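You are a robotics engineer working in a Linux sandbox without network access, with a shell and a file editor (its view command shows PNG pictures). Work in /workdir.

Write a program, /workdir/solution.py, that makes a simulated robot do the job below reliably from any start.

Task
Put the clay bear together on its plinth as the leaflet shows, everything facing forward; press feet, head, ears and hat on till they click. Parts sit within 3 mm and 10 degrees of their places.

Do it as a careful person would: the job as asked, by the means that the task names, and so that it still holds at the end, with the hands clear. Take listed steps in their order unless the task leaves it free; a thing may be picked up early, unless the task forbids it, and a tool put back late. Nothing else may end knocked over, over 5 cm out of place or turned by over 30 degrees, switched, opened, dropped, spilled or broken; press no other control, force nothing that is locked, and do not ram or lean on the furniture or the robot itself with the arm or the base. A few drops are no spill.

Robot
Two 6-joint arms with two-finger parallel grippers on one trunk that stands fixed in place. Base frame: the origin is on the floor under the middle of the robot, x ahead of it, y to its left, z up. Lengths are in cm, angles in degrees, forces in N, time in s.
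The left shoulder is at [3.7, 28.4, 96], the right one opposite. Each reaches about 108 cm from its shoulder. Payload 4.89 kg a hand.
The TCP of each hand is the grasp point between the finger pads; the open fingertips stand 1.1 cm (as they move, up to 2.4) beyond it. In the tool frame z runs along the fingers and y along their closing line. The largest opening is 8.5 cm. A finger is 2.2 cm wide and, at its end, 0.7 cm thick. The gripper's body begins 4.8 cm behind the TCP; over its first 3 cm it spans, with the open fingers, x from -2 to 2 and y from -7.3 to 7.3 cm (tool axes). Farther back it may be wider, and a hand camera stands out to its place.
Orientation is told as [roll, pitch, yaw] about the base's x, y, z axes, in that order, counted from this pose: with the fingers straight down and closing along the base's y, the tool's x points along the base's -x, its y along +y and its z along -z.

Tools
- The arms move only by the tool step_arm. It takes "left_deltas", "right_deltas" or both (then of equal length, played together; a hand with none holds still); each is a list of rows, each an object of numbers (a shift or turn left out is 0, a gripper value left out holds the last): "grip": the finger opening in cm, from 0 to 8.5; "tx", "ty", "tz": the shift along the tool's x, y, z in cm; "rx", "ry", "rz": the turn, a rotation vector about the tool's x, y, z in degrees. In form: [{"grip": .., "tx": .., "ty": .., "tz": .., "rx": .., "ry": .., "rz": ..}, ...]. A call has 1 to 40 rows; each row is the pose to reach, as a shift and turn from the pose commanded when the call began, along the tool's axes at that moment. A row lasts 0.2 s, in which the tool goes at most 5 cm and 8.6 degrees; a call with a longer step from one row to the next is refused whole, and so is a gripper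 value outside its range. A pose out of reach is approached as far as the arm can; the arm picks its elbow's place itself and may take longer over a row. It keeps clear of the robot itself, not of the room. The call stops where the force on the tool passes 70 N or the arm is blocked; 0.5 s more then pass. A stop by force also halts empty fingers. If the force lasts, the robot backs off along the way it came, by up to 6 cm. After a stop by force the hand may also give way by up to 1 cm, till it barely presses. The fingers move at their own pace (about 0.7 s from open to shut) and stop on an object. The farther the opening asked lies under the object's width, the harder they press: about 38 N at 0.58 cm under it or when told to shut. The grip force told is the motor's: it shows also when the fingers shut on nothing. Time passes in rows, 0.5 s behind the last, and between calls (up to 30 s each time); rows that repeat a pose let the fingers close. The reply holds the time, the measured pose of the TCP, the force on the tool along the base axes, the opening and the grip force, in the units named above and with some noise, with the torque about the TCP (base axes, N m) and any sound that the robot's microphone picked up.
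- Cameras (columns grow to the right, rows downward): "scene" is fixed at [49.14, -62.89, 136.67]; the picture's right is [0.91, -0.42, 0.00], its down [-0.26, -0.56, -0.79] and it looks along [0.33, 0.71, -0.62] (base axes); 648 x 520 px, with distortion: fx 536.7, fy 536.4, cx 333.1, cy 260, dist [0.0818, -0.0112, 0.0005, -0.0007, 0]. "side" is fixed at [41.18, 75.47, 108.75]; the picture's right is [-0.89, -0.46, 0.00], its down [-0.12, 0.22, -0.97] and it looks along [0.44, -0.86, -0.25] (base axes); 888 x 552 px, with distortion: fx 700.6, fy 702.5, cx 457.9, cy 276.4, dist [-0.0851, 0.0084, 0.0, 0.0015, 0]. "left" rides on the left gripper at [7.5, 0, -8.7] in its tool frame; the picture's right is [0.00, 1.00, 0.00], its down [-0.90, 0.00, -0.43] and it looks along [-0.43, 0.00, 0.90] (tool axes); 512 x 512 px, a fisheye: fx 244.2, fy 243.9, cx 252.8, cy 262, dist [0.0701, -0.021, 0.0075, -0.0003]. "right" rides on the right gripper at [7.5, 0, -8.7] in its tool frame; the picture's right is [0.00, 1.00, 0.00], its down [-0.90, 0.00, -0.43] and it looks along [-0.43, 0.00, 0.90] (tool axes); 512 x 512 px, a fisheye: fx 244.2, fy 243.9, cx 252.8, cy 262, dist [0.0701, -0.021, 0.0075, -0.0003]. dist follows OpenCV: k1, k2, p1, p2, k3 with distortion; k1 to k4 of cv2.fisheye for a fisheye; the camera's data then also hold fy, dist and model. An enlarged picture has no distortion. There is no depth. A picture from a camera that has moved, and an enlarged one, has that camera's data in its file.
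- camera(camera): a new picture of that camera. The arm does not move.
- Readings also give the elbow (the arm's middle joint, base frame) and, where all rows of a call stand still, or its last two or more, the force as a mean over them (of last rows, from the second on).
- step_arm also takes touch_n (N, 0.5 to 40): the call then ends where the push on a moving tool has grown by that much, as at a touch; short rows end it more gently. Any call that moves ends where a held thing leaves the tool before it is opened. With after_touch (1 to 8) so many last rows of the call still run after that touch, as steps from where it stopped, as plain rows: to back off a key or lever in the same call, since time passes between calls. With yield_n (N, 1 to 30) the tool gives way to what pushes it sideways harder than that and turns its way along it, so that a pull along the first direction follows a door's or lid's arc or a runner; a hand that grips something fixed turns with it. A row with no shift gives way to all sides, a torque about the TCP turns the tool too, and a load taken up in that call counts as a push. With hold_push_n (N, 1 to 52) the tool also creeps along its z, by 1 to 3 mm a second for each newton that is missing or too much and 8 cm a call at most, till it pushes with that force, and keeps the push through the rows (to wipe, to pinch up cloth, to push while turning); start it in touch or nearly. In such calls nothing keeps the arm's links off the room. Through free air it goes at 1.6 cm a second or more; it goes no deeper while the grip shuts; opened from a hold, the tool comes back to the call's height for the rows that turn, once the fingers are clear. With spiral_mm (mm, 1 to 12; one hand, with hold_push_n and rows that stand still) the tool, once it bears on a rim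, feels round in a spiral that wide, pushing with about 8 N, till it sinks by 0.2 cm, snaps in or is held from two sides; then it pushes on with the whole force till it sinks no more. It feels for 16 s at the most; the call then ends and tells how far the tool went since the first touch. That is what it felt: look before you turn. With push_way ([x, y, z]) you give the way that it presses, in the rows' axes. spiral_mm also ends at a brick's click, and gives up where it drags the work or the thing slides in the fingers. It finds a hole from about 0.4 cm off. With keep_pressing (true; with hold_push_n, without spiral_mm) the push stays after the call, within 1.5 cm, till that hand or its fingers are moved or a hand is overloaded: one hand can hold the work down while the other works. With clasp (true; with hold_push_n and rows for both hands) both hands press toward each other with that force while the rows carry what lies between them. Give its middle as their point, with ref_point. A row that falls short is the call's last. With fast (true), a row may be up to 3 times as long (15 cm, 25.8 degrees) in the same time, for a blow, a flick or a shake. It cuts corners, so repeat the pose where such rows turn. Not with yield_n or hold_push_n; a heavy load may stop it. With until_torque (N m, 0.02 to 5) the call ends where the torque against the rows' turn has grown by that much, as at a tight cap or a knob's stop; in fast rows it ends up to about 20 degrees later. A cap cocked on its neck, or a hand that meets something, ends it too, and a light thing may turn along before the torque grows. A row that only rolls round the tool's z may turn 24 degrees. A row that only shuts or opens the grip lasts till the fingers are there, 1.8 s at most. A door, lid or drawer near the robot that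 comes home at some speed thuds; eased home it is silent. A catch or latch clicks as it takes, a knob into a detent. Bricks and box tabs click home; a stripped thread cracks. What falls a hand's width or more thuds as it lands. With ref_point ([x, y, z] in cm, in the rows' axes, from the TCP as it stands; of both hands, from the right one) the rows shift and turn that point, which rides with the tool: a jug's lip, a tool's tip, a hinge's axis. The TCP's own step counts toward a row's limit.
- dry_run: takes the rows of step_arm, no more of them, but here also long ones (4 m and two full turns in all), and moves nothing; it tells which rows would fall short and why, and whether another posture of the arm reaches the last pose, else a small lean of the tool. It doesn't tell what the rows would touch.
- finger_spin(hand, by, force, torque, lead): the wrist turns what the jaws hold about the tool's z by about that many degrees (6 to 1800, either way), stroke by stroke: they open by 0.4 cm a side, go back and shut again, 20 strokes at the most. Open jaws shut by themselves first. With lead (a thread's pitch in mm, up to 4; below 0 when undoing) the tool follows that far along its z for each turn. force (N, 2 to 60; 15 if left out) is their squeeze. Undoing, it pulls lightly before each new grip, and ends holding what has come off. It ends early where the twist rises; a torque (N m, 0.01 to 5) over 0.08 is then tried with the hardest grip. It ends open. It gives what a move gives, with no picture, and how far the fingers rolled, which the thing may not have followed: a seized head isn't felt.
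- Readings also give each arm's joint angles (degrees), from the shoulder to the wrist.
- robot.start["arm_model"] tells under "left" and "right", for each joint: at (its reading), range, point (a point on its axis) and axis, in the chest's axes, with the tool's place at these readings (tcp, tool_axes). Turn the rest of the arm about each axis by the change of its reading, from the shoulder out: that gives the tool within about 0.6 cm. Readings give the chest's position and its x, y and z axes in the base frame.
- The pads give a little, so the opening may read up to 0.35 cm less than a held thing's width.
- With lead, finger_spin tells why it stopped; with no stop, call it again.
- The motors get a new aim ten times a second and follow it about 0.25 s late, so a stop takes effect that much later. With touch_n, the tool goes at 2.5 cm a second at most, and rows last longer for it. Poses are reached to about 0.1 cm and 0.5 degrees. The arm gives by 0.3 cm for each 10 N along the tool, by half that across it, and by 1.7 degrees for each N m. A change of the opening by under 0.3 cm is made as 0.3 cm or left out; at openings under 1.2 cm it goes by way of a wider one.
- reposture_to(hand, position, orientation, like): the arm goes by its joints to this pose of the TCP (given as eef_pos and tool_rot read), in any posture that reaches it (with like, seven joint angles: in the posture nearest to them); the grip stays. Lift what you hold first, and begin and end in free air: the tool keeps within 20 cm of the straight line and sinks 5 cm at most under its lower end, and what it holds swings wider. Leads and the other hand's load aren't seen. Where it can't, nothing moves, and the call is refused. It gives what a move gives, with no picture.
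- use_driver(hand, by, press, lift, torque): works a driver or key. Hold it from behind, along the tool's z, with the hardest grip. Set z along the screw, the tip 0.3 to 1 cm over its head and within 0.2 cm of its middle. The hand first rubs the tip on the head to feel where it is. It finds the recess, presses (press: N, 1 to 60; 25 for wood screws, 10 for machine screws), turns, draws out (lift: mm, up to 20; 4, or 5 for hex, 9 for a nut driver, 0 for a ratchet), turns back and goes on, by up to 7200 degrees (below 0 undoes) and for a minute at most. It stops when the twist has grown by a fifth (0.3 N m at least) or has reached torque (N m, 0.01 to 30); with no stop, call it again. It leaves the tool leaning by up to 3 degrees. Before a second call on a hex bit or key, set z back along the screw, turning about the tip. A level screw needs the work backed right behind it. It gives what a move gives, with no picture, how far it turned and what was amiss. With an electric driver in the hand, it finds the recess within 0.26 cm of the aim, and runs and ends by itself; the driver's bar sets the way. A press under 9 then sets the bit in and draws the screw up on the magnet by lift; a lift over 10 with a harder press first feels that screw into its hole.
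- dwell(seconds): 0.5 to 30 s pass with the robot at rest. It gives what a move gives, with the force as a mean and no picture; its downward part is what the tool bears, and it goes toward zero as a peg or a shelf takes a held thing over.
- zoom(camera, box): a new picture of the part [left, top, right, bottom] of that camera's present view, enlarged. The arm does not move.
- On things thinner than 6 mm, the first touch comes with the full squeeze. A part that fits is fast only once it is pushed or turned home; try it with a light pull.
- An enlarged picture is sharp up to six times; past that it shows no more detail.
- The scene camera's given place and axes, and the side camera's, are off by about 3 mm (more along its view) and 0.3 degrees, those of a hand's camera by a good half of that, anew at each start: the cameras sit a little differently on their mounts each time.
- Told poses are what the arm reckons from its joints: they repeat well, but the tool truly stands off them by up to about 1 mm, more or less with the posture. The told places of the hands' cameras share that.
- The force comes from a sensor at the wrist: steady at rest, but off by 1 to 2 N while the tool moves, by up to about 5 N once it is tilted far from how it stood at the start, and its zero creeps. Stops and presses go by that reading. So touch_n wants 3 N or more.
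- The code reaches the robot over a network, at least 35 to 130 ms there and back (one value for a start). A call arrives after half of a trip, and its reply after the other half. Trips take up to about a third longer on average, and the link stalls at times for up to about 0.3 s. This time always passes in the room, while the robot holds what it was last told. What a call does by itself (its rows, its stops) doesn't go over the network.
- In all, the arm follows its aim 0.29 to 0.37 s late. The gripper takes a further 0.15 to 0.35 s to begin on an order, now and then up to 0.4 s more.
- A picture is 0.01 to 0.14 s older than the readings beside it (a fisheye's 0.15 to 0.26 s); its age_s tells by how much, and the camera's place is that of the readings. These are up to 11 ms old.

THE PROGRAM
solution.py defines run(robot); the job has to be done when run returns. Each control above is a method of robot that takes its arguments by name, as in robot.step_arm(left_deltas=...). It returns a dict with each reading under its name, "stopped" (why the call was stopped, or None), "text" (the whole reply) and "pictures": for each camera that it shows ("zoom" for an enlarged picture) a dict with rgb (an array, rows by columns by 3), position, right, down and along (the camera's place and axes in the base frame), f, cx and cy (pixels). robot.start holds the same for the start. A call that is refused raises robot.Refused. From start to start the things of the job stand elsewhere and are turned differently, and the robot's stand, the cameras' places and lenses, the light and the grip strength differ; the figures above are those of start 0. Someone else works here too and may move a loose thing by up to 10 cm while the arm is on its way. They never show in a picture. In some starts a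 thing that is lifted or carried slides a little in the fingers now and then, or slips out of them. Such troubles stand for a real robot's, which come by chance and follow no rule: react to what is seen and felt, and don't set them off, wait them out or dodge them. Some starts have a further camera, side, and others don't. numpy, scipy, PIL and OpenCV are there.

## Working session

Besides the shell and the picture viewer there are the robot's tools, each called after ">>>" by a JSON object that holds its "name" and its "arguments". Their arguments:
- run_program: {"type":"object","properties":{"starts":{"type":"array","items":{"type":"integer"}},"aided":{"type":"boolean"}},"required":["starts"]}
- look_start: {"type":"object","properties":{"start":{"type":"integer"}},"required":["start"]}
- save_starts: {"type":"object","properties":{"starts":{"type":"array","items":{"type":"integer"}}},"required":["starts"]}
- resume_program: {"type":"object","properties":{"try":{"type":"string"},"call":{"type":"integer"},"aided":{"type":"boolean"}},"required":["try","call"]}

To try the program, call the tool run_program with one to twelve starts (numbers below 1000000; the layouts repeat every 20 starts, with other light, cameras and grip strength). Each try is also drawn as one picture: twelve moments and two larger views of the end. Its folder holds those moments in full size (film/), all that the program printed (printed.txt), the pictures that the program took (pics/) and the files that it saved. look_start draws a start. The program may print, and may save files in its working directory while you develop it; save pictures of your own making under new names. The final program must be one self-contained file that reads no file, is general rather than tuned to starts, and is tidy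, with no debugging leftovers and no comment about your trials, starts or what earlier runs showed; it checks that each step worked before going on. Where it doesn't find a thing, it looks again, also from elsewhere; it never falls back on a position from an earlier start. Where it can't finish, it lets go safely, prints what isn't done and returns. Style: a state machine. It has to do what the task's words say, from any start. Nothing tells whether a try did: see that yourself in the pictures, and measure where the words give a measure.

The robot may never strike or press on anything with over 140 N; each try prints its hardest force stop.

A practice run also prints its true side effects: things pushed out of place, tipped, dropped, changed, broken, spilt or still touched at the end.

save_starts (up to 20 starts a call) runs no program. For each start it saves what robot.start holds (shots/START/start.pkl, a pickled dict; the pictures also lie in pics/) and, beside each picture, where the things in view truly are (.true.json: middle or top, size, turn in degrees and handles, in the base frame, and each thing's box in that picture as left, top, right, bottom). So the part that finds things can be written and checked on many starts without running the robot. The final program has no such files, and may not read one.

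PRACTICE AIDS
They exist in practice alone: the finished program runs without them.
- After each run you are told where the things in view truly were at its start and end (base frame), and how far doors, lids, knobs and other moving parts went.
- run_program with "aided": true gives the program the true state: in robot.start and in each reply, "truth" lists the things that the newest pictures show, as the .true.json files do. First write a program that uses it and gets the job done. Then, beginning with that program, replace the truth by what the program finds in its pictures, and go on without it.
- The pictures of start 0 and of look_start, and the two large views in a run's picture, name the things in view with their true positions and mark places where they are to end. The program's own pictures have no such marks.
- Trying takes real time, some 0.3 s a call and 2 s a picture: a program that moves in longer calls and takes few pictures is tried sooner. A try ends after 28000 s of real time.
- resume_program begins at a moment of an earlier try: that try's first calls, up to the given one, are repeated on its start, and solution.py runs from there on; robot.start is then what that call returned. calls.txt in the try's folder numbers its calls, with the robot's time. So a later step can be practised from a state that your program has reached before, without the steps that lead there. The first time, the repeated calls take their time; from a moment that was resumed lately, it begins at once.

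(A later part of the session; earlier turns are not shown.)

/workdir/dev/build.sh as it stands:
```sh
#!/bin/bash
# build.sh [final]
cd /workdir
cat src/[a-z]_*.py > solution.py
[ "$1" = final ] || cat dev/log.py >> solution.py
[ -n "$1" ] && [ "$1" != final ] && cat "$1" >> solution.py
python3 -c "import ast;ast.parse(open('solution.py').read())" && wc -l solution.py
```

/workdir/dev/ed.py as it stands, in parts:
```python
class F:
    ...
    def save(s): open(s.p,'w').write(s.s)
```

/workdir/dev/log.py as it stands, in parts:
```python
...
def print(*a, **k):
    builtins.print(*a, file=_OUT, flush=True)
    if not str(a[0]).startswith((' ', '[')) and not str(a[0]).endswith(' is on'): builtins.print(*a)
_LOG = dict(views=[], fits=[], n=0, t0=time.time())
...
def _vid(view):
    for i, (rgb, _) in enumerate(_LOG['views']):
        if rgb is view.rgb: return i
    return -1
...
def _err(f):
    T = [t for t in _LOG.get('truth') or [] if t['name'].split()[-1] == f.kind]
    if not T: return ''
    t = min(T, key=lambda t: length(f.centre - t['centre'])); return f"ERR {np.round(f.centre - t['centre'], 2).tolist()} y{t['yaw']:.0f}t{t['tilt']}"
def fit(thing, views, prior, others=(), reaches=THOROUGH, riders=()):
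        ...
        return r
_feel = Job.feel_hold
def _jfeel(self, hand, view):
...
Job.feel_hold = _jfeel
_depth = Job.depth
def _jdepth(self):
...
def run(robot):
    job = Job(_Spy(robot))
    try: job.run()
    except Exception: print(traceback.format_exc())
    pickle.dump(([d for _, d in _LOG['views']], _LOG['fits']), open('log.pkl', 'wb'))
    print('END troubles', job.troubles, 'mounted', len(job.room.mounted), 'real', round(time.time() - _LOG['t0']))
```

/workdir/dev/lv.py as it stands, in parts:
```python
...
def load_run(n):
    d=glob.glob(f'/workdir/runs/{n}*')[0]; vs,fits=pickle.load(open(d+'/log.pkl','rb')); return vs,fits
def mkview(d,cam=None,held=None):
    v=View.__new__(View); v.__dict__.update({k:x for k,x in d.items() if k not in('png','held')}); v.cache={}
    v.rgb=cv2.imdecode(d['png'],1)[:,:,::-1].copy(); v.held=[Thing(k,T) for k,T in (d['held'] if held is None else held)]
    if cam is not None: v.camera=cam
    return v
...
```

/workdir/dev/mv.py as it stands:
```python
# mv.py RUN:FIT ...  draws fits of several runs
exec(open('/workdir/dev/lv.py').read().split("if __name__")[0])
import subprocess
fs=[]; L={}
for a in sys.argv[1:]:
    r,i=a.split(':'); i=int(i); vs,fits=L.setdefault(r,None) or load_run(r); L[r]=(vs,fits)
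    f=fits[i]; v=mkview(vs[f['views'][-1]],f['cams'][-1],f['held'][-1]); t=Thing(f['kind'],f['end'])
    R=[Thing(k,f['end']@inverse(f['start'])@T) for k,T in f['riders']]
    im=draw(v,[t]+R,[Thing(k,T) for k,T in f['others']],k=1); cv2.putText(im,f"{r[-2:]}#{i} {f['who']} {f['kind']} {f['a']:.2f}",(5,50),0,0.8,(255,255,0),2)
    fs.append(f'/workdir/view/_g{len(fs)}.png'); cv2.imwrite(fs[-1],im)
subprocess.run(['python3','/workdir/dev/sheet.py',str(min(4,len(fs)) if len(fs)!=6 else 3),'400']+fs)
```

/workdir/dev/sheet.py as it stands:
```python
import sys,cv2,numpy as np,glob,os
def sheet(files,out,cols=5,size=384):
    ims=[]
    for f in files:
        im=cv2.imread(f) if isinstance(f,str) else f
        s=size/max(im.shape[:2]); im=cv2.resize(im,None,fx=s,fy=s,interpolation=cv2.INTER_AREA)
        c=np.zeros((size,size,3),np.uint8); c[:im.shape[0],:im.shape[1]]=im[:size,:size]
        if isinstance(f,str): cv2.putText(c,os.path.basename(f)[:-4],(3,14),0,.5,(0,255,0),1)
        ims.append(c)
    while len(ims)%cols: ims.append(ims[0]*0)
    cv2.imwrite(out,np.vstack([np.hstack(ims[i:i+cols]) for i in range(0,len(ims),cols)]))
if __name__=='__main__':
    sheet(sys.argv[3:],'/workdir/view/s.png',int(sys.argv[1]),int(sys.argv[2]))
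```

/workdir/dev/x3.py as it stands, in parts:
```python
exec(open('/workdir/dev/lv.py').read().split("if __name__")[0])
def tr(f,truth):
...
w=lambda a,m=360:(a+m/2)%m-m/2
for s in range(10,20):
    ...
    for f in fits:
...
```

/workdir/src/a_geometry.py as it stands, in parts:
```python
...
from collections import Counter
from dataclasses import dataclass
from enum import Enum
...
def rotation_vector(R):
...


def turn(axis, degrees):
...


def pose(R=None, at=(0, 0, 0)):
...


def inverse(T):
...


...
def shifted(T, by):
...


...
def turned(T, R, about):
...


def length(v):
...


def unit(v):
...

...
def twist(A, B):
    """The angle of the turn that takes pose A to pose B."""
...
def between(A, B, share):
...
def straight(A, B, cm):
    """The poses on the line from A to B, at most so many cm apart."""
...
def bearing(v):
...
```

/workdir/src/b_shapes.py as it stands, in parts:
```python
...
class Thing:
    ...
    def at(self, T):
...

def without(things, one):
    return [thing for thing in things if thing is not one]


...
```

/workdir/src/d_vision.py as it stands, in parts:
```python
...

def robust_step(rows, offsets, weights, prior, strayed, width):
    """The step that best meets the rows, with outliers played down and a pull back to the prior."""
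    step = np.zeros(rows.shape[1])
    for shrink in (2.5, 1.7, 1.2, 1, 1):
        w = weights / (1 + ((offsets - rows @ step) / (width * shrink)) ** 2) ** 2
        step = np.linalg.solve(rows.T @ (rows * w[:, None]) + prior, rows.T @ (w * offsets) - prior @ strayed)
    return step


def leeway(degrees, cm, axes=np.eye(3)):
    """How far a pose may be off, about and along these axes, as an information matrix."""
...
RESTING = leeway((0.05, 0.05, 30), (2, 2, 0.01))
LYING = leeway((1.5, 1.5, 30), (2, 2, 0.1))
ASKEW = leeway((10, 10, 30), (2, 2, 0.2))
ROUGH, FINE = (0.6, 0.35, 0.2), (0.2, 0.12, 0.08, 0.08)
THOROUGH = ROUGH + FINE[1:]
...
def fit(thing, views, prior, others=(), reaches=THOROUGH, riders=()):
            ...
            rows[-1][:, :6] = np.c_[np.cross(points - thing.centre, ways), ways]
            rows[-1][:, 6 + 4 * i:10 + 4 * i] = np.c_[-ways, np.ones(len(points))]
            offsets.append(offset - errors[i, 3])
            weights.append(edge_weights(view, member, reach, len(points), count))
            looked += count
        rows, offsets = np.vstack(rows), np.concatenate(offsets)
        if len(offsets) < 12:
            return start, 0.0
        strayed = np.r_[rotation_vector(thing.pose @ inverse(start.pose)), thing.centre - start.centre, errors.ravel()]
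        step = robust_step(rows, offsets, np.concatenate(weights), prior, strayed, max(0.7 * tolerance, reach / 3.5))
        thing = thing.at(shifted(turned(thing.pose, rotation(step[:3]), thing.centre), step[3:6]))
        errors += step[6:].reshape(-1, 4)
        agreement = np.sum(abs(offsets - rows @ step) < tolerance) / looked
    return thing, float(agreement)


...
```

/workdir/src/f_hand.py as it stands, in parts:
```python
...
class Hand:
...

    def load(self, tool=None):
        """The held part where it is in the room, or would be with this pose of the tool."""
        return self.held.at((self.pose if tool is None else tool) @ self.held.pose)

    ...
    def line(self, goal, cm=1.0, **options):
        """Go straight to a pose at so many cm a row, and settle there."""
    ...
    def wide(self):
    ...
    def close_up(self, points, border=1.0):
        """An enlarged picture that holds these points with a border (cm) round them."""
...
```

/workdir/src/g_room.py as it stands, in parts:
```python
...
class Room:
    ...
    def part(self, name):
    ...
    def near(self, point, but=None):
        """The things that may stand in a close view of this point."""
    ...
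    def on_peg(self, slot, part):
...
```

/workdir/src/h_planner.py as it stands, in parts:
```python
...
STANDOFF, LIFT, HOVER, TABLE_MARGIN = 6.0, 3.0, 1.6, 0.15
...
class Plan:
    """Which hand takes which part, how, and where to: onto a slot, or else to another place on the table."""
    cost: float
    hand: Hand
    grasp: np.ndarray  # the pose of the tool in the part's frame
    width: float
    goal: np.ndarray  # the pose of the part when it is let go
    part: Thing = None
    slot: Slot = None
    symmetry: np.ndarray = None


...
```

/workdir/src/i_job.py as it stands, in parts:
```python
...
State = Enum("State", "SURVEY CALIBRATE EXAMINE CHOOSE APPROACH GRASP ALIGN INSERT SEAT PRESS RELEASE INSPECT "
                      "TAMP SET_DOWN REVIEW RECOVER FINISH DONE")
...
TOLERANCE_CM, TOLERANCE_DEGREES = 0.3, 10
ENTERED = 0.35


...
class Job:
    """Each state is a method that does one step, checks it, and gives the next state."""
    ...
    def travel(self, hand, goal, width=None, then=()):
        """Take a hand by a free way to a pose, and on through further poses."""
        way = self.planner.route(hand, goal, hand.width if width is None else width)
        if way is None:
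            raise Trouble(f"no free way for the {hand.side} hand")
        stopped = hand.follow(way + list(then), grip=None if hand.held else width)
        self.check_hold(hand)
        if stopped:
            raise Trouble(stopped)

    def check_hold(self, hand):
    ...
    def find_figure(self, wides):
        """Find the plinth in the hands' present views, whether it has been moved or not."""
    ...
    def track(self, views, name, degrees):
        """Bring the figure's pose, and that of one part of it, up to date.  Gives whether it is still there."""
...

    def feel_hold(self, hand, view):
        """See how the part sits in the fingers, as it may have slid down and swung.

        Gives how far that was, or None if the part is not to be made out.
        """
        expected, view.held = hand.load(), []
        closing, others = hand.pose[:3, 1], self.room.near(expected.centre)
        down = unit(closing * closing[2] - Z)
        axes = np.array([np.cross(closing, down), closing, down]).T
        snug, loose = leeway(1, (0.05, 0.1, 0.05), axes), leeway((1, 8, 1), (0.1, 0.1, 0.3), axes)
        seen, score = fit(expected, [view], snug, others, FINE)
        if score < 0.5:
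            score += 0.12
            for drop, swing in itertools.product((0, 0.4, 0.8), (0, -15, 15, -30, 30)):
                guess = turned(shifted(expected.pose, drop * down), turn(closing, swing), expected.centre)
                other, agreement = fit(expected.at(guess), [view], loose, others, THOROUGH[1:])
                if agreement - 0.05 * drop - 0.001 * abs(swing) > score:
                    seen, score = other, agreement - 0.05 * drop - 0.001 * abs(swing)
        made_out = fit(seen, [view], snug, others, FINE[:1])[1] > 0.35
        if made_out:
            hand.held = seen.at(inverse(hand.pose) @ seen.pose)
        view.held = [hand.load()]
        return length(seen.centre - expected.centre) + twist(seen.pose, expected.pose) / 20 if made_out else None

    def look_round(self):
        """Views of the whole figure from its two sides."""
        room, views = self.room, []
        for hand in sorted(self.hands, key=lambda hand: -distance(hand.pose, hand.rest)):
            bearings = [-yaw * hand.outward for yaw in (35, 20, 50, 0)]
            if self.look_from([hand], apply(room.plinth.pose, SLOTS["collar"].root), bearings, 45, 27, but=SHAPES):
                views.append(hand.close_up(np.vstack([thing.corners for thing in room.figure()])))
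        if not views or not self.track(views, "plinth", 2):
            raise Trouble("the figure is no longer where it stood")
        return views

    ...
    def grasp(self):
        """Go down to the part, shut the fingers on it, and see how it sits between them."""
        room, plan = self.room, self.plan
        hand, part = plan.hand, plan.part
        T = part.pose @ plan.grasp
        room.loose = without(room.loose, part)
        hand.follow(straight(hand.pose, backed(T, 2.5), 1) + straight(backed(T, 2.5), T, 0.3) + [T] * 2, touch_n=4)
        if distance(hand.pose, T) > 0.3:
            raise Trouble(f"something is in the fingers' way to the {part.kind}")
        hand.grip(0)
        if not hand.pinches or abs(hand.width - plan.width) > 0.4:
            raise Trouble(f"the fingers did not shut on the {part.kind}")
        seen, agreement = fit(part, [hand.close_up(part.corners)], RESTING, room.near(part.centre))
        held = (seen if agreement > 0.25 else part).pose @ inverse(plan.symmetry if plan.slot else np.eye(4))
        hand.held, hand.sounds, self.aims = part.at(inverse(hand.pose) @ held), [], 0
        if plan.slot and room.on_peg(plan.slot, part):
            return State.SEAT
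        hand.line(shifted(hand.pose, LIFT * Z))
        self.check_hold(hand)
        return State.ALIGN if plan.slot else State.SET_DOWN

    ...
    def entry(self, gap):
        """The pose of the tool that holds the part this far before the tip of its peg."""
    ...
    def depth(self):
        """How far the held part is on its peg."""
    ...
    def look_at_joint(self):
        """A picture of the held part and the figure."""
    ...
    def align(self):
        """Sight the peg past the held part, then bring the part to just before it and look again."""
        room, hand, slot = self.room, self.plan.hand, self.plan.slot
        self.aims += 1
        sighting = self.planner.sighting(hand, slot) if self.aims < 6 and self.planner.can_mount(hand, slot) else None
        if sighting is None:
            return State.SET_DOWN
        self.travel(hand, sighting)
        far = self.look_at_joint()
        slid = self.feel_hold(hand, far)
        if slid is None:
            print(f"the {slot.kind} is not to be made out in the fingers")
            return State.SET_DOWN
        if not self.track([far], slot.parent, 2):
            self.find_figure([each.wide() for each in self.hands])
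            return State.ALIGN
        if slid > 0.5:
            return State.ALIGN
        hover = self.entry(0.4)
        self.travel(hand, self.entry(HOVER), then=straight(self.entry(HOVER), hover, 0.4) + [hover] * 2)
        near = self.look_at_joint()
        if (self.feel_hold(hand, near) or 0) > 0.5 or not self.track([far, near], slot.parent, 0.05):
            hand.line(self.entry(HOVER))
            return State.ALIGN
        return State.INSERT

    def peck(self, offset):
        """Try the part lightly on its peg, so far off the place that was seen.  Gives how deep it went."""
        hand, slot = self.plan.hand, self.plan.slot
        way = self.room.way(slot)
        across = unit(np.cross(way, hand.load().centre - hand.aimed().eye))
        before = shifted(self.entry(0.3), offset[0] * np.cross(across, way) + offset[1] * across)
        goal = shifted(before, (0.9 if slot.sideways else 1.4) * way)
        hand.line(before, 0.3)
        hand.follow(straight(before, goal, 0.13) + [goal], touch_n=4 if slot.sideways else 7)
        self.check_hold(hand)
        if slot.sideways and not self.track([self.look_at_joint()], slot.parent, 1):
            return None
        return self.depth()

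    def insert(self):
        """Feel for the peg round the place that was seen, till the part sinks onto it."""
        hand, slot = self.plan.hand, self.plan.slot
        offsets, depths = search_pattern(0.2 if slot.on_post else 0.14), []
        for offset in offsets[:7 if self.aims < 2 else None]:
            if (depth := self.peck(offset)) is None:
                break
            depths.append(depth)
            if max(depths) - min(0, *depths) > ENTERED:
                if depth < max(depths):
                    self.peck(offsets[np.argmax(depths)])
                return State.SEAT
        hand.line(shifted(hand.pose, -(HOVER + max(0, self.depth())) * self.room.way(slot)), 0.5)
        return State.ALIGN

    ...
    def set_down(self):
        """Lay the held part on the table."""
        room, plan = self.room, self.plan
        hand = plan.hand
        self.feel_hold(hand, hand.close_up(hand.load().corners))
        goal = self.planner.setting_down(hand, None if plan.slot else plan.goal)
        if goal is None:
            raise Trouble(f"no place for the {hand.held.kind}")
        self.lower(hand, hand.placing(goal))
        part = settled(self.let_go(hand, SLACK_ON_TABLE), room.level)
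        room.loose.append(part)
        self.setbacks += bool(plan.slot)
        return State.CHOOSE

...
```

```bash
cd /workdir; cat > dev/x4.py <<'E'
exec(open('/workdir/dev/x3.py').read().split("for s in")[0])
for kind in ('ear','foot'):
  for s in range(10,20):
    vs,fits=load_run(f'011_start{s}'); out=[]
    for i,f in enumerate(fits):
        d=vs[f['views'][-1]]
        if f['kind']!=kind or abs(f['end'][2,2])<.9: continue
        a=tr(f,d['truth'])
        if f['who']=='approach' and a: ap=w(a['yaw']-bearing(f['end'][:3,0]),180); ai=i
        if f['who']=='grasp' and a:
            out.append(f"#{ai} appr {ap:.0f} #{i} grasp {w(a['yaw']-bearing(f['end'][:3,0]),180):.0f} a={f['a']:.2f} true-hand {w(a['yaw']-bearing(d['tool'][:3,1]),90):.0f}")
    print(kind,s,' | '.join(out))
E
python3 dev/x4.py
```

```text
ear 10 #315 appr -0 #316 grasp -0 a=0.48 true-hand -0 | #351 appr -1 #352 grasp -4 a=0.51 true-hand -1
ear 11 #188 appr -1 #189 grasp -2 a=0.58 true-hand -1 | #210 appr -0 #211 grasp -1 a=0.50 true-hand -0
ear 12 #220 appr -1 #221 grasp -2 a=0.52 true-hand -1 | #241 appr 0 #242 grasp 0 a=0.50 true-hand -0
ear 13 #210 appr -1 #211 grasp -1 a=0.53 true-hand -1 | #246 appr -0 #247 grasp 2 a=0.64 true-hand 0
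ear 14 #384 appr 2 #385 grasp -0 a=0.55 true-hand 1 | #405 appr -1 #406 grasp 3 a=0.46 true-hand -1
ear 15 #213 appr -0 #214 grasp 0 a=0.55 true-hand -0 | #234 appr -1 #235 grasp -0 a=0.53 true-hand -1
ear 16 #310 appr -2 #311 grasp 4 a=0.47 true-hand -1 | #381 appr 1 #382 grasp 0 a=0.52 true-hand 0
ear 17 #309 appr -1 #310 grasp -4 a=0.39 true-hand -1 | #345 appr 0 #346 grasp 2 a=0.66 true-hand -0
ear 18 #285 appr -1 #286 grasp -6 a=0.57 true-hand -2 | #321 appr -1 #322 grasp -2 a=0.66 true-hand -0
ear 19 #196 appr -0 #197 grasp -8 a=0.44 true-hand -0 | #232 appr 1 #233 grasp 1 a=0.61 true-hand 2
foot 10 #16 appr -0 #17 grasp -3 a=0.47 true-hand -0 | #37 appr 0 #38 grasp 0 a=0.63 true-hand 1 | #51 appr 0 #52 grasp -4 a=0.46 true-hand 0 | #110 appr 0 #111 grasp 0 a=0.68 true-hand 0
foot 11 #13 appr 1 #14 grasp 0 a=0.68 true-hand 1 | #42 appr -0 #43 grasp 0 a=0.49 true-hand -0
foot 12 #16 appr -0 #17 grasp -0 a=0.66 true-hand 0 | #30 appr 0 #31 grasp 0 a=0.74 true-hand 0
foot 13 #15 appr -0 #16 grasp -1 a=0.69 true-hand -0 | #44 appr -0 #45 grasp -0 a=0.64 true-hand 0
foot 14 #15 appr 0 #16 grasp -3 a=0.51 true-hand -0 | #63 appr -0 #64 grasp -1 a=0.48 true-hand -1
foot 15 #16 appr -0 #17 grasp -0 a=0.65 true-hand -0 | #45 appr 2 #46 grasp 1 a=0.60 true-hand 2
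foot 16 #13 appr -0 #14 grasp -0 a=0.61 true-hand -0 | #42 appr -0 #43 grasp 1 a=0.72 true-hand -0
foot 17 #15 appr -0 #16 grasp -0 a=0.64 true-hand -0 | #59 appr 0 #60 grasp 0 a=0.75 true-hand 1
foot 18 #16 appr -0 #17 grasp -0 a=0.65 true-hand -1 | #45 appr 0 #46 grasp -1 a=0.62 true-hand 0
foot 19 #15 appr -0 #16 grasp -0 a=0.61 true-hand -0 | #44 appr 1 #45 grasp 0 a=0.69 true-hand 1
```

```bash
cd /workdir; python3 dev/mv.py 011_start19:197 011_start18:286 011_start16:311 011_start10:352 011_start10:52 011_start14:16 011_start19:196 011_start19:198
```

```text
(no output)
```

View /workdir/view/s.png

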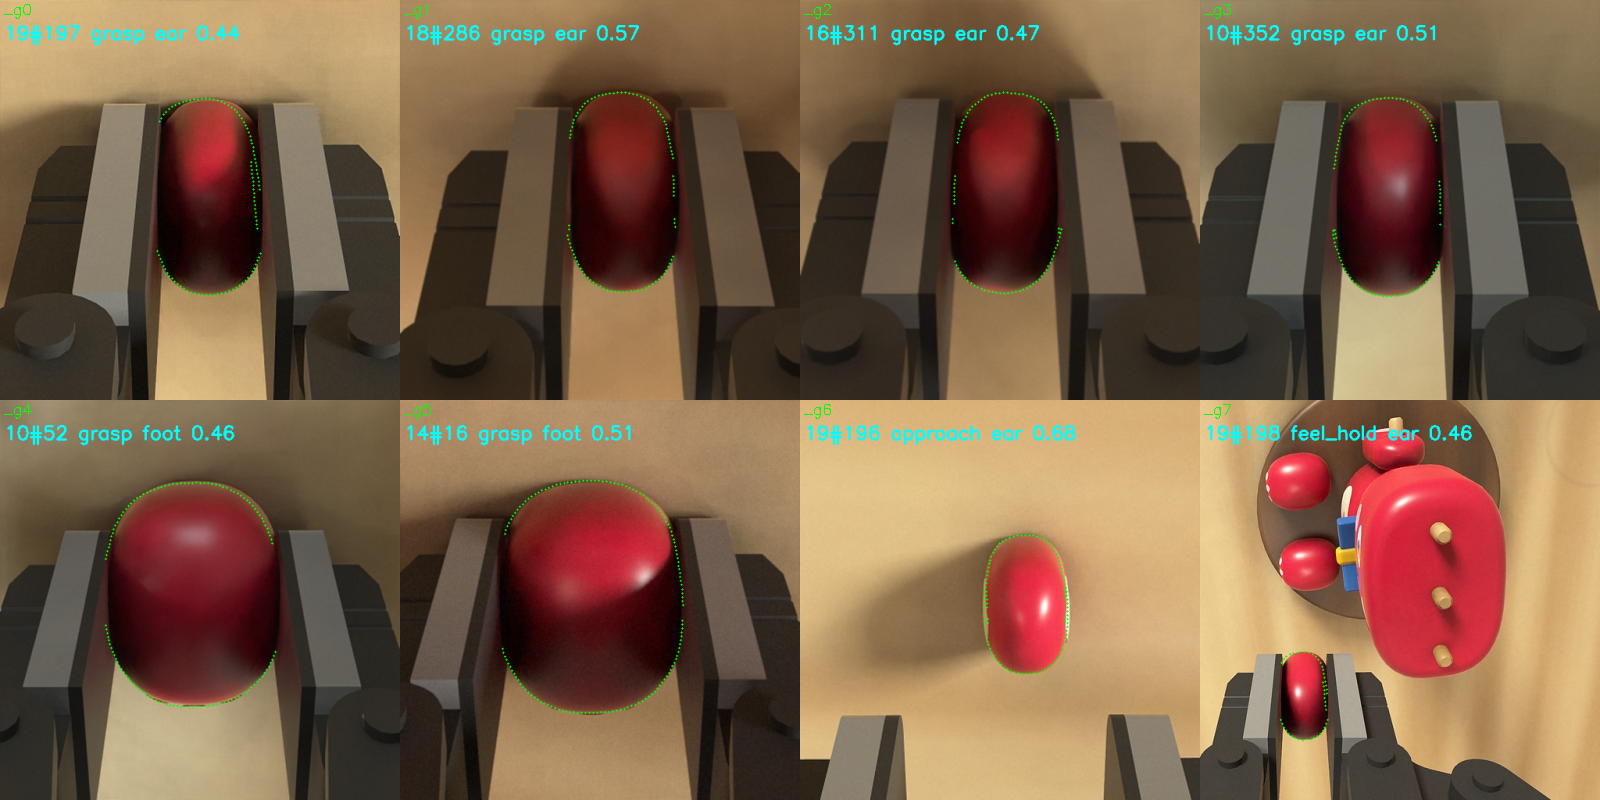

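```bash
cd /workdir; cat > dev/x5.py <<'E'
exec(open('/workdir/dev/x3.py').read().split("for s in")[0])
import collections
R=collections.defaultdict(list)
for s in range(10,20):
    vs,fits=load_run(f'011_start{s}'); seen=set(); prev=None
    for i,f in enumerate(fits):
        k=f['views'][-1]; d=vs[k]
        if f['who']!='feel_hold' or k in seen or d['state']!='align' or f['kind'] not in('ear','foot'): continue
        seen.add(k); a=tr(f,d['truth']); far=(k-1) not in seen
        if not a: continue
        v=mkview(d,f['cams'][-1],[]); O=[Thing(*o) for o in f['others']]; t=Thing(f['kind'],f['start'])
        res=[fit(t.at(turned(t.pose,turn(Z,y),t.centre)),[v],leeway((1,1,8),(.1,.1,.1)),O,THOROUGH[1:]) for y in(0,-8,8)]
        b,ag=max(res,key=lambda r:r[1])
        R[f['kind'],far].append(f"{w(a['yaw']-bearing(t.pose[:3,0]),180):.0f}>{w(a['yaw']-bearing(b.pose[:3,0]),180):.0f}({ag*10:.0f})")
for k,r in R.items(): print(k,' '.join(r))
E
python3 dev/x5.py
```

```text
('foot', True) -2>-2(0) -0>-0(6) -4>-4(0) 0>-0(7) 0>1(7) -0>-1(6) -0>-1(7) 0>0(7) 0>0(7) 0>0(7) -3>-6(6) -2>-2(0) 0>0(7) 1>1(0) 0>0(8) 4>4(0) -9>0(7) 0>0(8) 0>0(8) -1>-0(6) 0>0(7) -0>-0(8)
('foot', False) 0>0(5) -4>0(6) -4>-4(0) -0>-0(6) -0>0(6) -0>0(5) -1>-0(6) -0>0(5) -0>-0(5) -0>-1(6) -3>-3(6) -3>-0(5) -2>-7(6) -1>3(5) -1>1(6) -1>-1(6) 0>-0(6) 1>-4(5) 0>-5(8) 1>0(6) -0>-0(5) 4>-5(4) -9>0(5) 6>0(4) 0>0(6) -1>-0(5) -0>0(5) -0>-0(5)
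('ear', True) -0>-0(7) -4>-0(6) -2>-2(7) -1>-1(7) -1>1(7) -0>-1(7) -1>1(6) 2>1(7) -1>-1(9) 3>1(7) -0>0(7) 0>0(7) 4>4(0) 1>-0(6) -4>-1(6) 2>2(5) -5>-0(6) -1>-1(5) -8>0(7) 1>-0(7)
('ear', False) -0>2(5) -4>-0(8) -1>-0(6) -1>-0(8) -1>-0(7) 0>1(7) -1>-0(7) 1>2(7) -1>-1(7) 3>-2(7) -0>0(7) -0>0(8) 4>7(5) 1>1(6) -3>-1(5) 2>2(5) -6>-2(7) -1>-0(6) -8>-1(8) 1>-0(7)
```

```bash
cd /workdir; for s in 10 11 12 13 14 15 16 17 18 19; do awk -v s=$s '/PLAN/{if(n>1)print s,name,d; name=$2" "$3; d="";n=0} /^\[/{st=$1} /depth/&&st=="[insert]"{d=d" "$2;n++} END{if(n>1)print s,name,d}' runs/011_start$s/log.txt; done; grep -h "PLAN restage" runs/011_start*/log.txt | awk '{print $3,$10,$14}' | sort | uniq -c | sort -k2 | awk '{printf "%s %s c%s %s; ",$1,$2,$3,$4}'; echo; grep -n -A12 "PLAN restage ear" runs/011_start16/log.txt | grep "PLAN\|#" | cut -c1-140 | tail -9
```

```text
10 head right  0.13 -0.07 0.68
11 body left  0.24 -0.06 1.01
11 right ear  0.04 0.03 0.05 0.02 0.61
13 right arm  0.20 0.12 0.59
13 left ear  0.06 0.04 0.64
14 left foot  0.25 0.19 0.67
14 right foot  0.25 0.22 0.85
14 collar right  0.16 0.02 0.07 0.00 0.00 0.15 0.00
16 right foot  0.19 0.18 0.74
16 body left  0.09 -0.02 -0.04 -0.04 -0.03 0.92
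16 head right  0.27 0.02 0.22 0.01 -0.00 0.09 0.03 -0.00 -0.02 0.14 0.02 0.02 0.01 -0.01 0.08 0.01 -0.01 0.04 0.03 0.50
16 left ear  0.16 0.48
17 right foot  0.26 0.25 -0.22 0.24
19 left arm  -0.01 0.57
1 ear c26.4 0/0; 7 ear c3.1 7/59; 1 ear c3.1 8/59; 2 ear c3.2 8/59; 1 ear c3.3 45/21; 2 ear c3.3 8/59; 2 ear c3.5 7/59; 3 ear c3.5 8/59; 1 ear c3.6 7/59; 1 ear c3.9 8/59; 1 hat c26.9 3/3; 1 hat c3.2 19/59; 3 hat c3.2 20/59; 2 hat c3.3 20/59; 1 hat c3.3 57/21; 1 hat c3.4 20/59; 1 hat c3.6 20/59; 1 hat c4.2 19/59; 
501:  PLAN restage ear right from [80.1, -3.1, 74.0] cost 26.4 w 1.97 lean 0/0 tip [0.0, -0.52, 1.0]
504-    #357 approach ear v[80] a=0.67 d=[-0.03, 0.06, 0.0] r=[-0.0, 0.0, -0.5] yaw 109.4 ERR [-0.02, -0.03, -0.16] y110t90
508-    #358 grasp ear v[81] a=0.63 d=[0.1, -0.05, 0.0] r=[-0.0, 0.0, 0.1] yaw 109.5 ERR [0.08, 0.03, -0.16] y110t90
511-    #359 feel_hold ear v[82] a=0.68 d=[0.01, 0.0, -0.01] r=[-0.2, 0.5, 0.0] yaw 109.4 ERR [0.05, 0.01, -0.16] y110t90 rough 0.82
517:  PLAN restage ear right from [68.3, -19.0, 74.0] cost 3.2 w 1.97 lean 8/59 tip [0.0, -0.38, 1.15]
521-    #361 approach ear v[83] a=0.52 d=[-0.0, -0.23, -0.0] r=[-0.0, 0.0, 3.3] yaw -176.7 ERR [-0.02, -0.13, -0.16] y-180t90
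525-    #362 grasp ear v[84] a=0.29 d=[0.04, -0.1, -0.0] r=[-0.0, 0.0, -8.3] yaw 175.0 ERR [0.12, -0.23, -0.16] y-175t91
528-    #363 feel_hold ear v[85] a=0.30 d=[0.02, -0.01, 0.01] r=[0.1, -0.1, 0.0] yaw 175.0 ERR [0.1, -0.24, -0.19] y-175t91 rough 0.87
529-      searched: best #365 feel_hold ear v[85] a=0.41 d=[0.01, -0.01, -0.02] r=[0.1, 6.0, 0.0] yaw 175.0 ERR [0.1, -0.24, -0.15] y-175t91
```

```bash
cd /workdir; python3 - <<'E'
import sys; sys.path.insert(0,'/workdir/dev'); from ed import F
j=F('i')
j.between('    def feel_hold(self, hand, view):','    def look_round','''    def see_hold(self, hand):
        """The held part as a close picture shows it, or None."""
        load = hand.load()
        view = hand.close_up(load.corners, 1.5)
        view.held = []
        return find_held(load, view, self.room.near(load.centre))

''')
j.between('        far = self.look_at_joint()\n','    def peck(','''        expected, seen = hand.load(), self.see_hold(hand)
        if not seen:
            print(f"the {slot.kind} is not to be made out in the fingers")
            return State.SET_DOWN
        hand.hold(seen)
        far = self.look_at_joint()
        if not self.track([far], slot.parent, 2):
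            self.find_figure([each.wide() for each in self.hands])
            return State.ALIGN
        if strayed(seen, expected) > 0.5:
            return State.ALIGN
        hover = self.entry(0.4)
        self.travel(hand, self.entry(HOVER), then=straight(self.entry(HOVER), hover, 0.4) + [hover] * 2)
        slid = self.aims < 4 and strayed(self.see_hold(hand) or hand.load(), hand.load()) > 0.15 + 0.1 * self.aims
        if slid or not self.track([far, self.look_at_joint()], slot.parent, 0.05):
            hand.line(self.entry(HOVER))
            return State.ALIGN
        return State.INSERT

''')
j.rep('''        self.check_hold(hand)
        if slot.sideways and not self.track''','''        if not slot.sideways and ON_CHAMFER < self.depth() < ENTERED:
            hand.line(goal, 0.13, touch_n=12)
        self.check_hold(hand)
        if slot.sideways and not self.track''')
j.rep('min(0, *depths) > ENTERED','min(0, np.median(depths)) > ENTERED').rep('ENTERED = 0.35\n','ON_CHAMFER, ENTERED = 0.12, 0.38\n')
j.between('        seen, agreement = fit(part, [hand.close_up(part.corners)], RESTING','        if plan.slot and room.on_peg(plan.slot, part):\n            return State.SEAT','''        view, others = hand.close_up(part.corners), room.near(part.centre)
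        (seen, agreement), (turned_part, better) = (fit(part, [view], prior, others) for prior in (UNTURNED, RESTING))
        seen = turned_part if better > agreement + 0.2 else seen if agreement > 0.25 else part
        hand.hold(seen.at(seen.pose @ inverse(plan.symmetry)))
        hand.sounds, self.aims = [], 0
''')
j.rep('''        self.feel_hold(hand, hand.close_up(hand.load().corners))
''','''        hand.hold(self.see_hold(hand) or hand.load())
''')
F('h').rep('    symmetry: np.ndarray = None','    symmetry: np.ndarray = field(default_factory=pose)')
F('a').rep('import dataclass','import dataclass, field')
F('f').rep('''    def load(self, tool=None):''','''    def hold(self, part):
        """Note that the fingers hold this part, as it stands in the room."""
        self.held = part.at(inverse(self.pose) @ part.pose)

    def load(self, tool=None):''')
F('d').rep('LYING = leeway','UNTURNED = leeway((0.05, 0.05, 0.2), (0.2, 0.2, 0.01))\nLYING = leeway')
F('b').rep('''def without(things, one):''','''def strayed(a, b):
    """How far apart two poses of a part are, with 20 degrees counting as a cm."""
    return length(a.centre - b.centre) + twist(a.pose, b.pose) / 20


def without(things, one):''')
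s=open('/workdir/src/e_finding.py').read().rstrip('\n')+'''


# How a part may have moved in the fingers, the least first: cm down, degrees swung, degrees turned.
SLIPS = sorted(((drop / 0.5 + abs(swing) / 15 + abs(spin) / 10, drop, swing, spin) for drop, swing, spin in
                itertools.product((0, 0.4, 0.8, 1.3, 1.8, 2.3), (0, -15, 15, -30, 30), (0, -12, 12))
                if (drop < 1 or not swing) and (drop < 0.5 and not swing or not spin)))


def find_held(expected, view, others):
    """The part in the fingers, which may have slid down, swung or turned there.  None if it is not made out."""
    closing = view.tool[:3, 1]
    down = unit(closing * closing[2] - Z)
    axes = np.array([np.cross(closing, down), closing, down]).T
    snug, loose = leeway((1, 1, 4), (0.05, 0.1, 0.05), axes), leeway((1, 8, 6), (0.1, 0.1, 0.3), axes)
    seen, score = fit(expected, [view], snug, others, FINE)
    score += 0.1
    for size, drop, swing, spin in SLIPS:
        if score > 0.6:
            break
        R = turn(closing, swing) @ turn(down, spin)
        guess = expected.at(shifted(turned(expected.pose, R, expected.centre), drop * down))
        other, agreement = fit(guess, [view], loose, others, THOROUGH[1:])
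        if agreement - 0.025 * size > score:
            seen, score = other, agreement - 0.025 * size
    return seen if fit(seen, [view], snug, others, FINE[:1])[1] > 0.35 else None


'''
open('/workdir/src/e_finding.py','w').write(s)
F('d').rep('''        strayed = np.r_[rotation_vector(thing.pose @ inverse(start.pose)), thing.centre - start.centre, errors.ravel()]
        step = robust_step(rows, offsets, np.concatenate(weights), prior, strayed,''','''        state = np.r_[rotation_vector(thing.pose @ inverse(start.pose)), thing.centre - start.centre, errors.ravel()]
        step = robust_step(rows, offsets, np.concatenate(weights), prior, state,''').rep('weights, prior, strayed, width):','weights, prior, state, width):').rep('- prior @ strayed)','- prior @ state)')
l=F('/workdir/dev/log.py')
l.s=l.s.replace("'feel_hold'","'find_held'"); l.save()
l.between('_feel = Job.feel_hold','_depth = Job.depth','''_held = find_held
def find_held(expected, view, others):
    _LOG['hold'] = []; s = _held(expected, view, others); H = _LOG['hold']; A = view.tool[:3, :3]
    print(H[0][1], f'rough {H[-1][0]:.2f}'); H.pop()
    if len(H) > 1: print(f"      searched {len(H)}: " + (f"net {np.round((s.centre - expected.centre) @ A, 2).tolist()} {np.round(np.degrees(rotation_vector(s.pose @ inverse(expected.pose))) @ A).tolist()} yaw {bearing(s.pose[:3,0]):.0f} {_err(s)}" if s else 'NONE') + f" best {max(H[1:])[0]:.2f}")
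    _LOG.setdefault('holds', []).append(dict(view=_vid(view), state=_LOG['state'], kind=expected.kind, start=expected.pose, end=s and s.pose, others=[(t.kind, t.pose) for t in others], cam=view.camera, n=len(H)))
    return s
''').rep("_LOG['fits']), open('log.pkl', 'wb'))","_LOG['fits']), open('log.pkl', 'wb')); pickle.dump(_LOG.get('holds'), open('holds.pkl', 'wb'))")
E
cat > dev/x6.py <<'E'
exec(open('/workdir/dev/x3.py').read().split("for s in")[0])
import collections
print(len(SLIPS))
R=collections.defaultdict(list)
for s in range(10,20):
    vs,fits=load_run(f'011_start{s}'); seen=set()
    for i,f in enumerate(fits):
        k=f['views'][-1]; d=vs[k]; a=tr(f,d['truth']); O=[Thing(*o) for o in f['others']]; t=Thing(f['kind'],f['start'])
        if f['who']=='grasp' and a and f['kind']!='hat':
            v=mkview(d,f['cams'][-1],[]); (p,a1),(q,a2)=(fit(t,[v],pr,O) for pr in (UNTURNED,RESTING))
            e=[w(a['yaw']-bearing(x.pose[:3,0]),180) for x in(p,q)]
            if abs(e[0])>2 or a2>a1+.1: print('grasp',s,i,f['kind'],np.round(e),round(a1,2),round(a2,2))
        if f['who']!='feel_hold' or k in seen or not a: continue
        seen.add(k); v=mkview(d,f['cams'][-1],[]); t0=time.time(); b=find_held(t,v,O); dt=time.time()-t0
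        e0=t.centre-a['centre']; y0=w(a['yaw']-bearing(t.pose[:3,0]),180)*(f['kind']!='hat')
        if not b: print(s,i,f['kind'],'NONE'); continue
        e=b.centre-a['centre']; y=w(a['yaw']-bearing(b.pose[:3,0]),180)*(f['kind']!='hat')
        if strayed(b,t)>.25 or abs(y)>3: print(s,i,f['kind'],'far' if k-1 not in seen else 'near',d['state'],f'{strayed(b,t):.2f}',e0.round(1),e.round(1),round(y0),round(y),f'{dt:.1f}s')
E
python3 dev/x6.py
```

```text
22
10 18 foot NONE
10 53 foot far align 1.03 [-0.1 -0.1 -0.1] [-0.1 -0.  -0.4] -4 0 0.0s
10 72 foot near align 0.69 [ 0.1 -0.  -0.3] [ 0.  -0.  -0.2] -4 -2 0.0s
10 91 foot NONE
10 108 foot near set_down 0.25 [-0.1  0.  -0.2] [-0.  -0.  -0.1] -4 -1 0.0s
grasp 13 247 ear [-0.  1.] 0.58 0.69
13 275 hat near align 0.61 [-0.1 -0.1 -0.1] [-0.1 -0.1 -0.1] 0 0 0.3s
14 17 foot far align 1.27 [ 0.  -0.  -0.3] [-0.  -0.  -0.5] -3 -3 0.0s
14 36 foot near align 0.03 [ 0.1  0.  -0.5] [ 0.1  0.  -0.5] -3 -3 0.0s
14 55 foot near align 0.04 [ 0.   0.  -0.5] [ 0.   0.  -0.5] -3 -4 0.1s
14 65 foot far align 0.36 [-0.  -0.  -0.3] [-0.1  0.  -0.3] -2 -2 0.0s
14 84 foot near align 0.10 [ 0.1  0.  -0.6] [ 0.1  0.  -0.6] -2 -4 0.1s
14 120 foot near align 0.44 [-0.1  0.  -0.5] [-0.1  0.  -0.5] -1 1 0.0s
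14 248 collar far align 0.65 [ 0.  -0.2 -0.2] [-0.  -0.1 -0.2] -10 1 0.3s
14 267 collar near align 0.62 [ 0.  -0.1 -0.3] [-0.  -0.1 -0.2] -10 0 0.4s
14 286 collar near align 0.69 [ 0.1 -0.1 -0.2] [-0.  -0.  -0.2] -11 0 0.3s
14 303 collar near set_down 0.68 [ 0.1 -0.1 -0.2] [ 0.1 -0.  -0.2] -11 0 0.4s
14 428 hat far align 0.67 [-0.   0.  -0.3] [-0.   0.  -0.3] 0 0 0.2s
15 47 foot NONE
15 66 foot near align 0.58 [-0.1 -0.  -0.6] [-0.1 -0.  -0.4] 1 -2 0.1s
16 44 foot far align 0.57 [ 0.1 -0.1  0.2] [ 0.1 -0.1 -0.1] 4 1 0.0s
16 63 foot near align 0.28 [ 0.  -0.1 -0.2] [ 0.1 -0.1 -0.1] 4 9 0.1s
16 88 body far align 2.27 [0.1 0.1 2.1] [ 0.1  0.  -0.1] 0 0 0.2s
16 105 body near set_down 2.16 [0.1 0.1 2. ] [ 0.1 -0.  -0.1] 0 0 0.3s
16 252 head far align 0.51 [-0.1  0.1  0.4] [-0.1  0.1 -0.1] -1 0 0.3s
16 363 ear far set_down 0.06 [ 0.1 -0.3 -0.2] [ 0.1 -0.2 -0.2] 10 11 0.2s
16 388 ear near align 0.27 [-0.1 -0.1 -0.1] [-0.1 -0.1 -0.1] 1 -2 0.1s
17 17 foot far align 0.51 [ 0.1 -0.1 -0. ] [ 0.1 -0.1 -0.1] -9 0 0.0s
17 36 foot near align 0.48 [ 0.1 -0.  -0. ] [ 0.  -0.  -0.1] -9 0 0.2s
17 65 foot near align 0.39 [ 0.1 -0.  -0. ] [ 0.1 -0.  -0.1] 6 0 0.2s
17 169 arm NONE
17 316 ear near align 0.26 [-0.1 -0.2 -0.4] [-0.1 -0.2 -0.2] -3 -4 0.3s
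17 347 ear far align 0.43 [ 0.  -0.2 -0.1] [-0.  -0.2 -0.1] 2 -1 0.2s
18 287 ear far align 0.29 [ 0.  -0.2  0. ] [ 0.  -0.2 -0. ] -5 0 0.0s
18 323 ear far align 0.22 [-0.   0.2 -0. ] [-0.1  0.2 -0. ] -1 -5 0.1s
19 161 head far align 1.28 [-0.   0.   1.1] [-0.   0.  -0.1] -1 0 0.2s
19 198 ear far align 0.34 [ 0.  -0.1 -0.1] [ 0.  -0.1 -0.1] -8 -2 0.0s
19 218 ear near align 0.33 [-0.   0.  -0.1] [ 0.   0.  -0.1] -8 -2 0.0s
```

```bash
cd /workdir; dev/build.sh
```

```text
2247 solution.py
```

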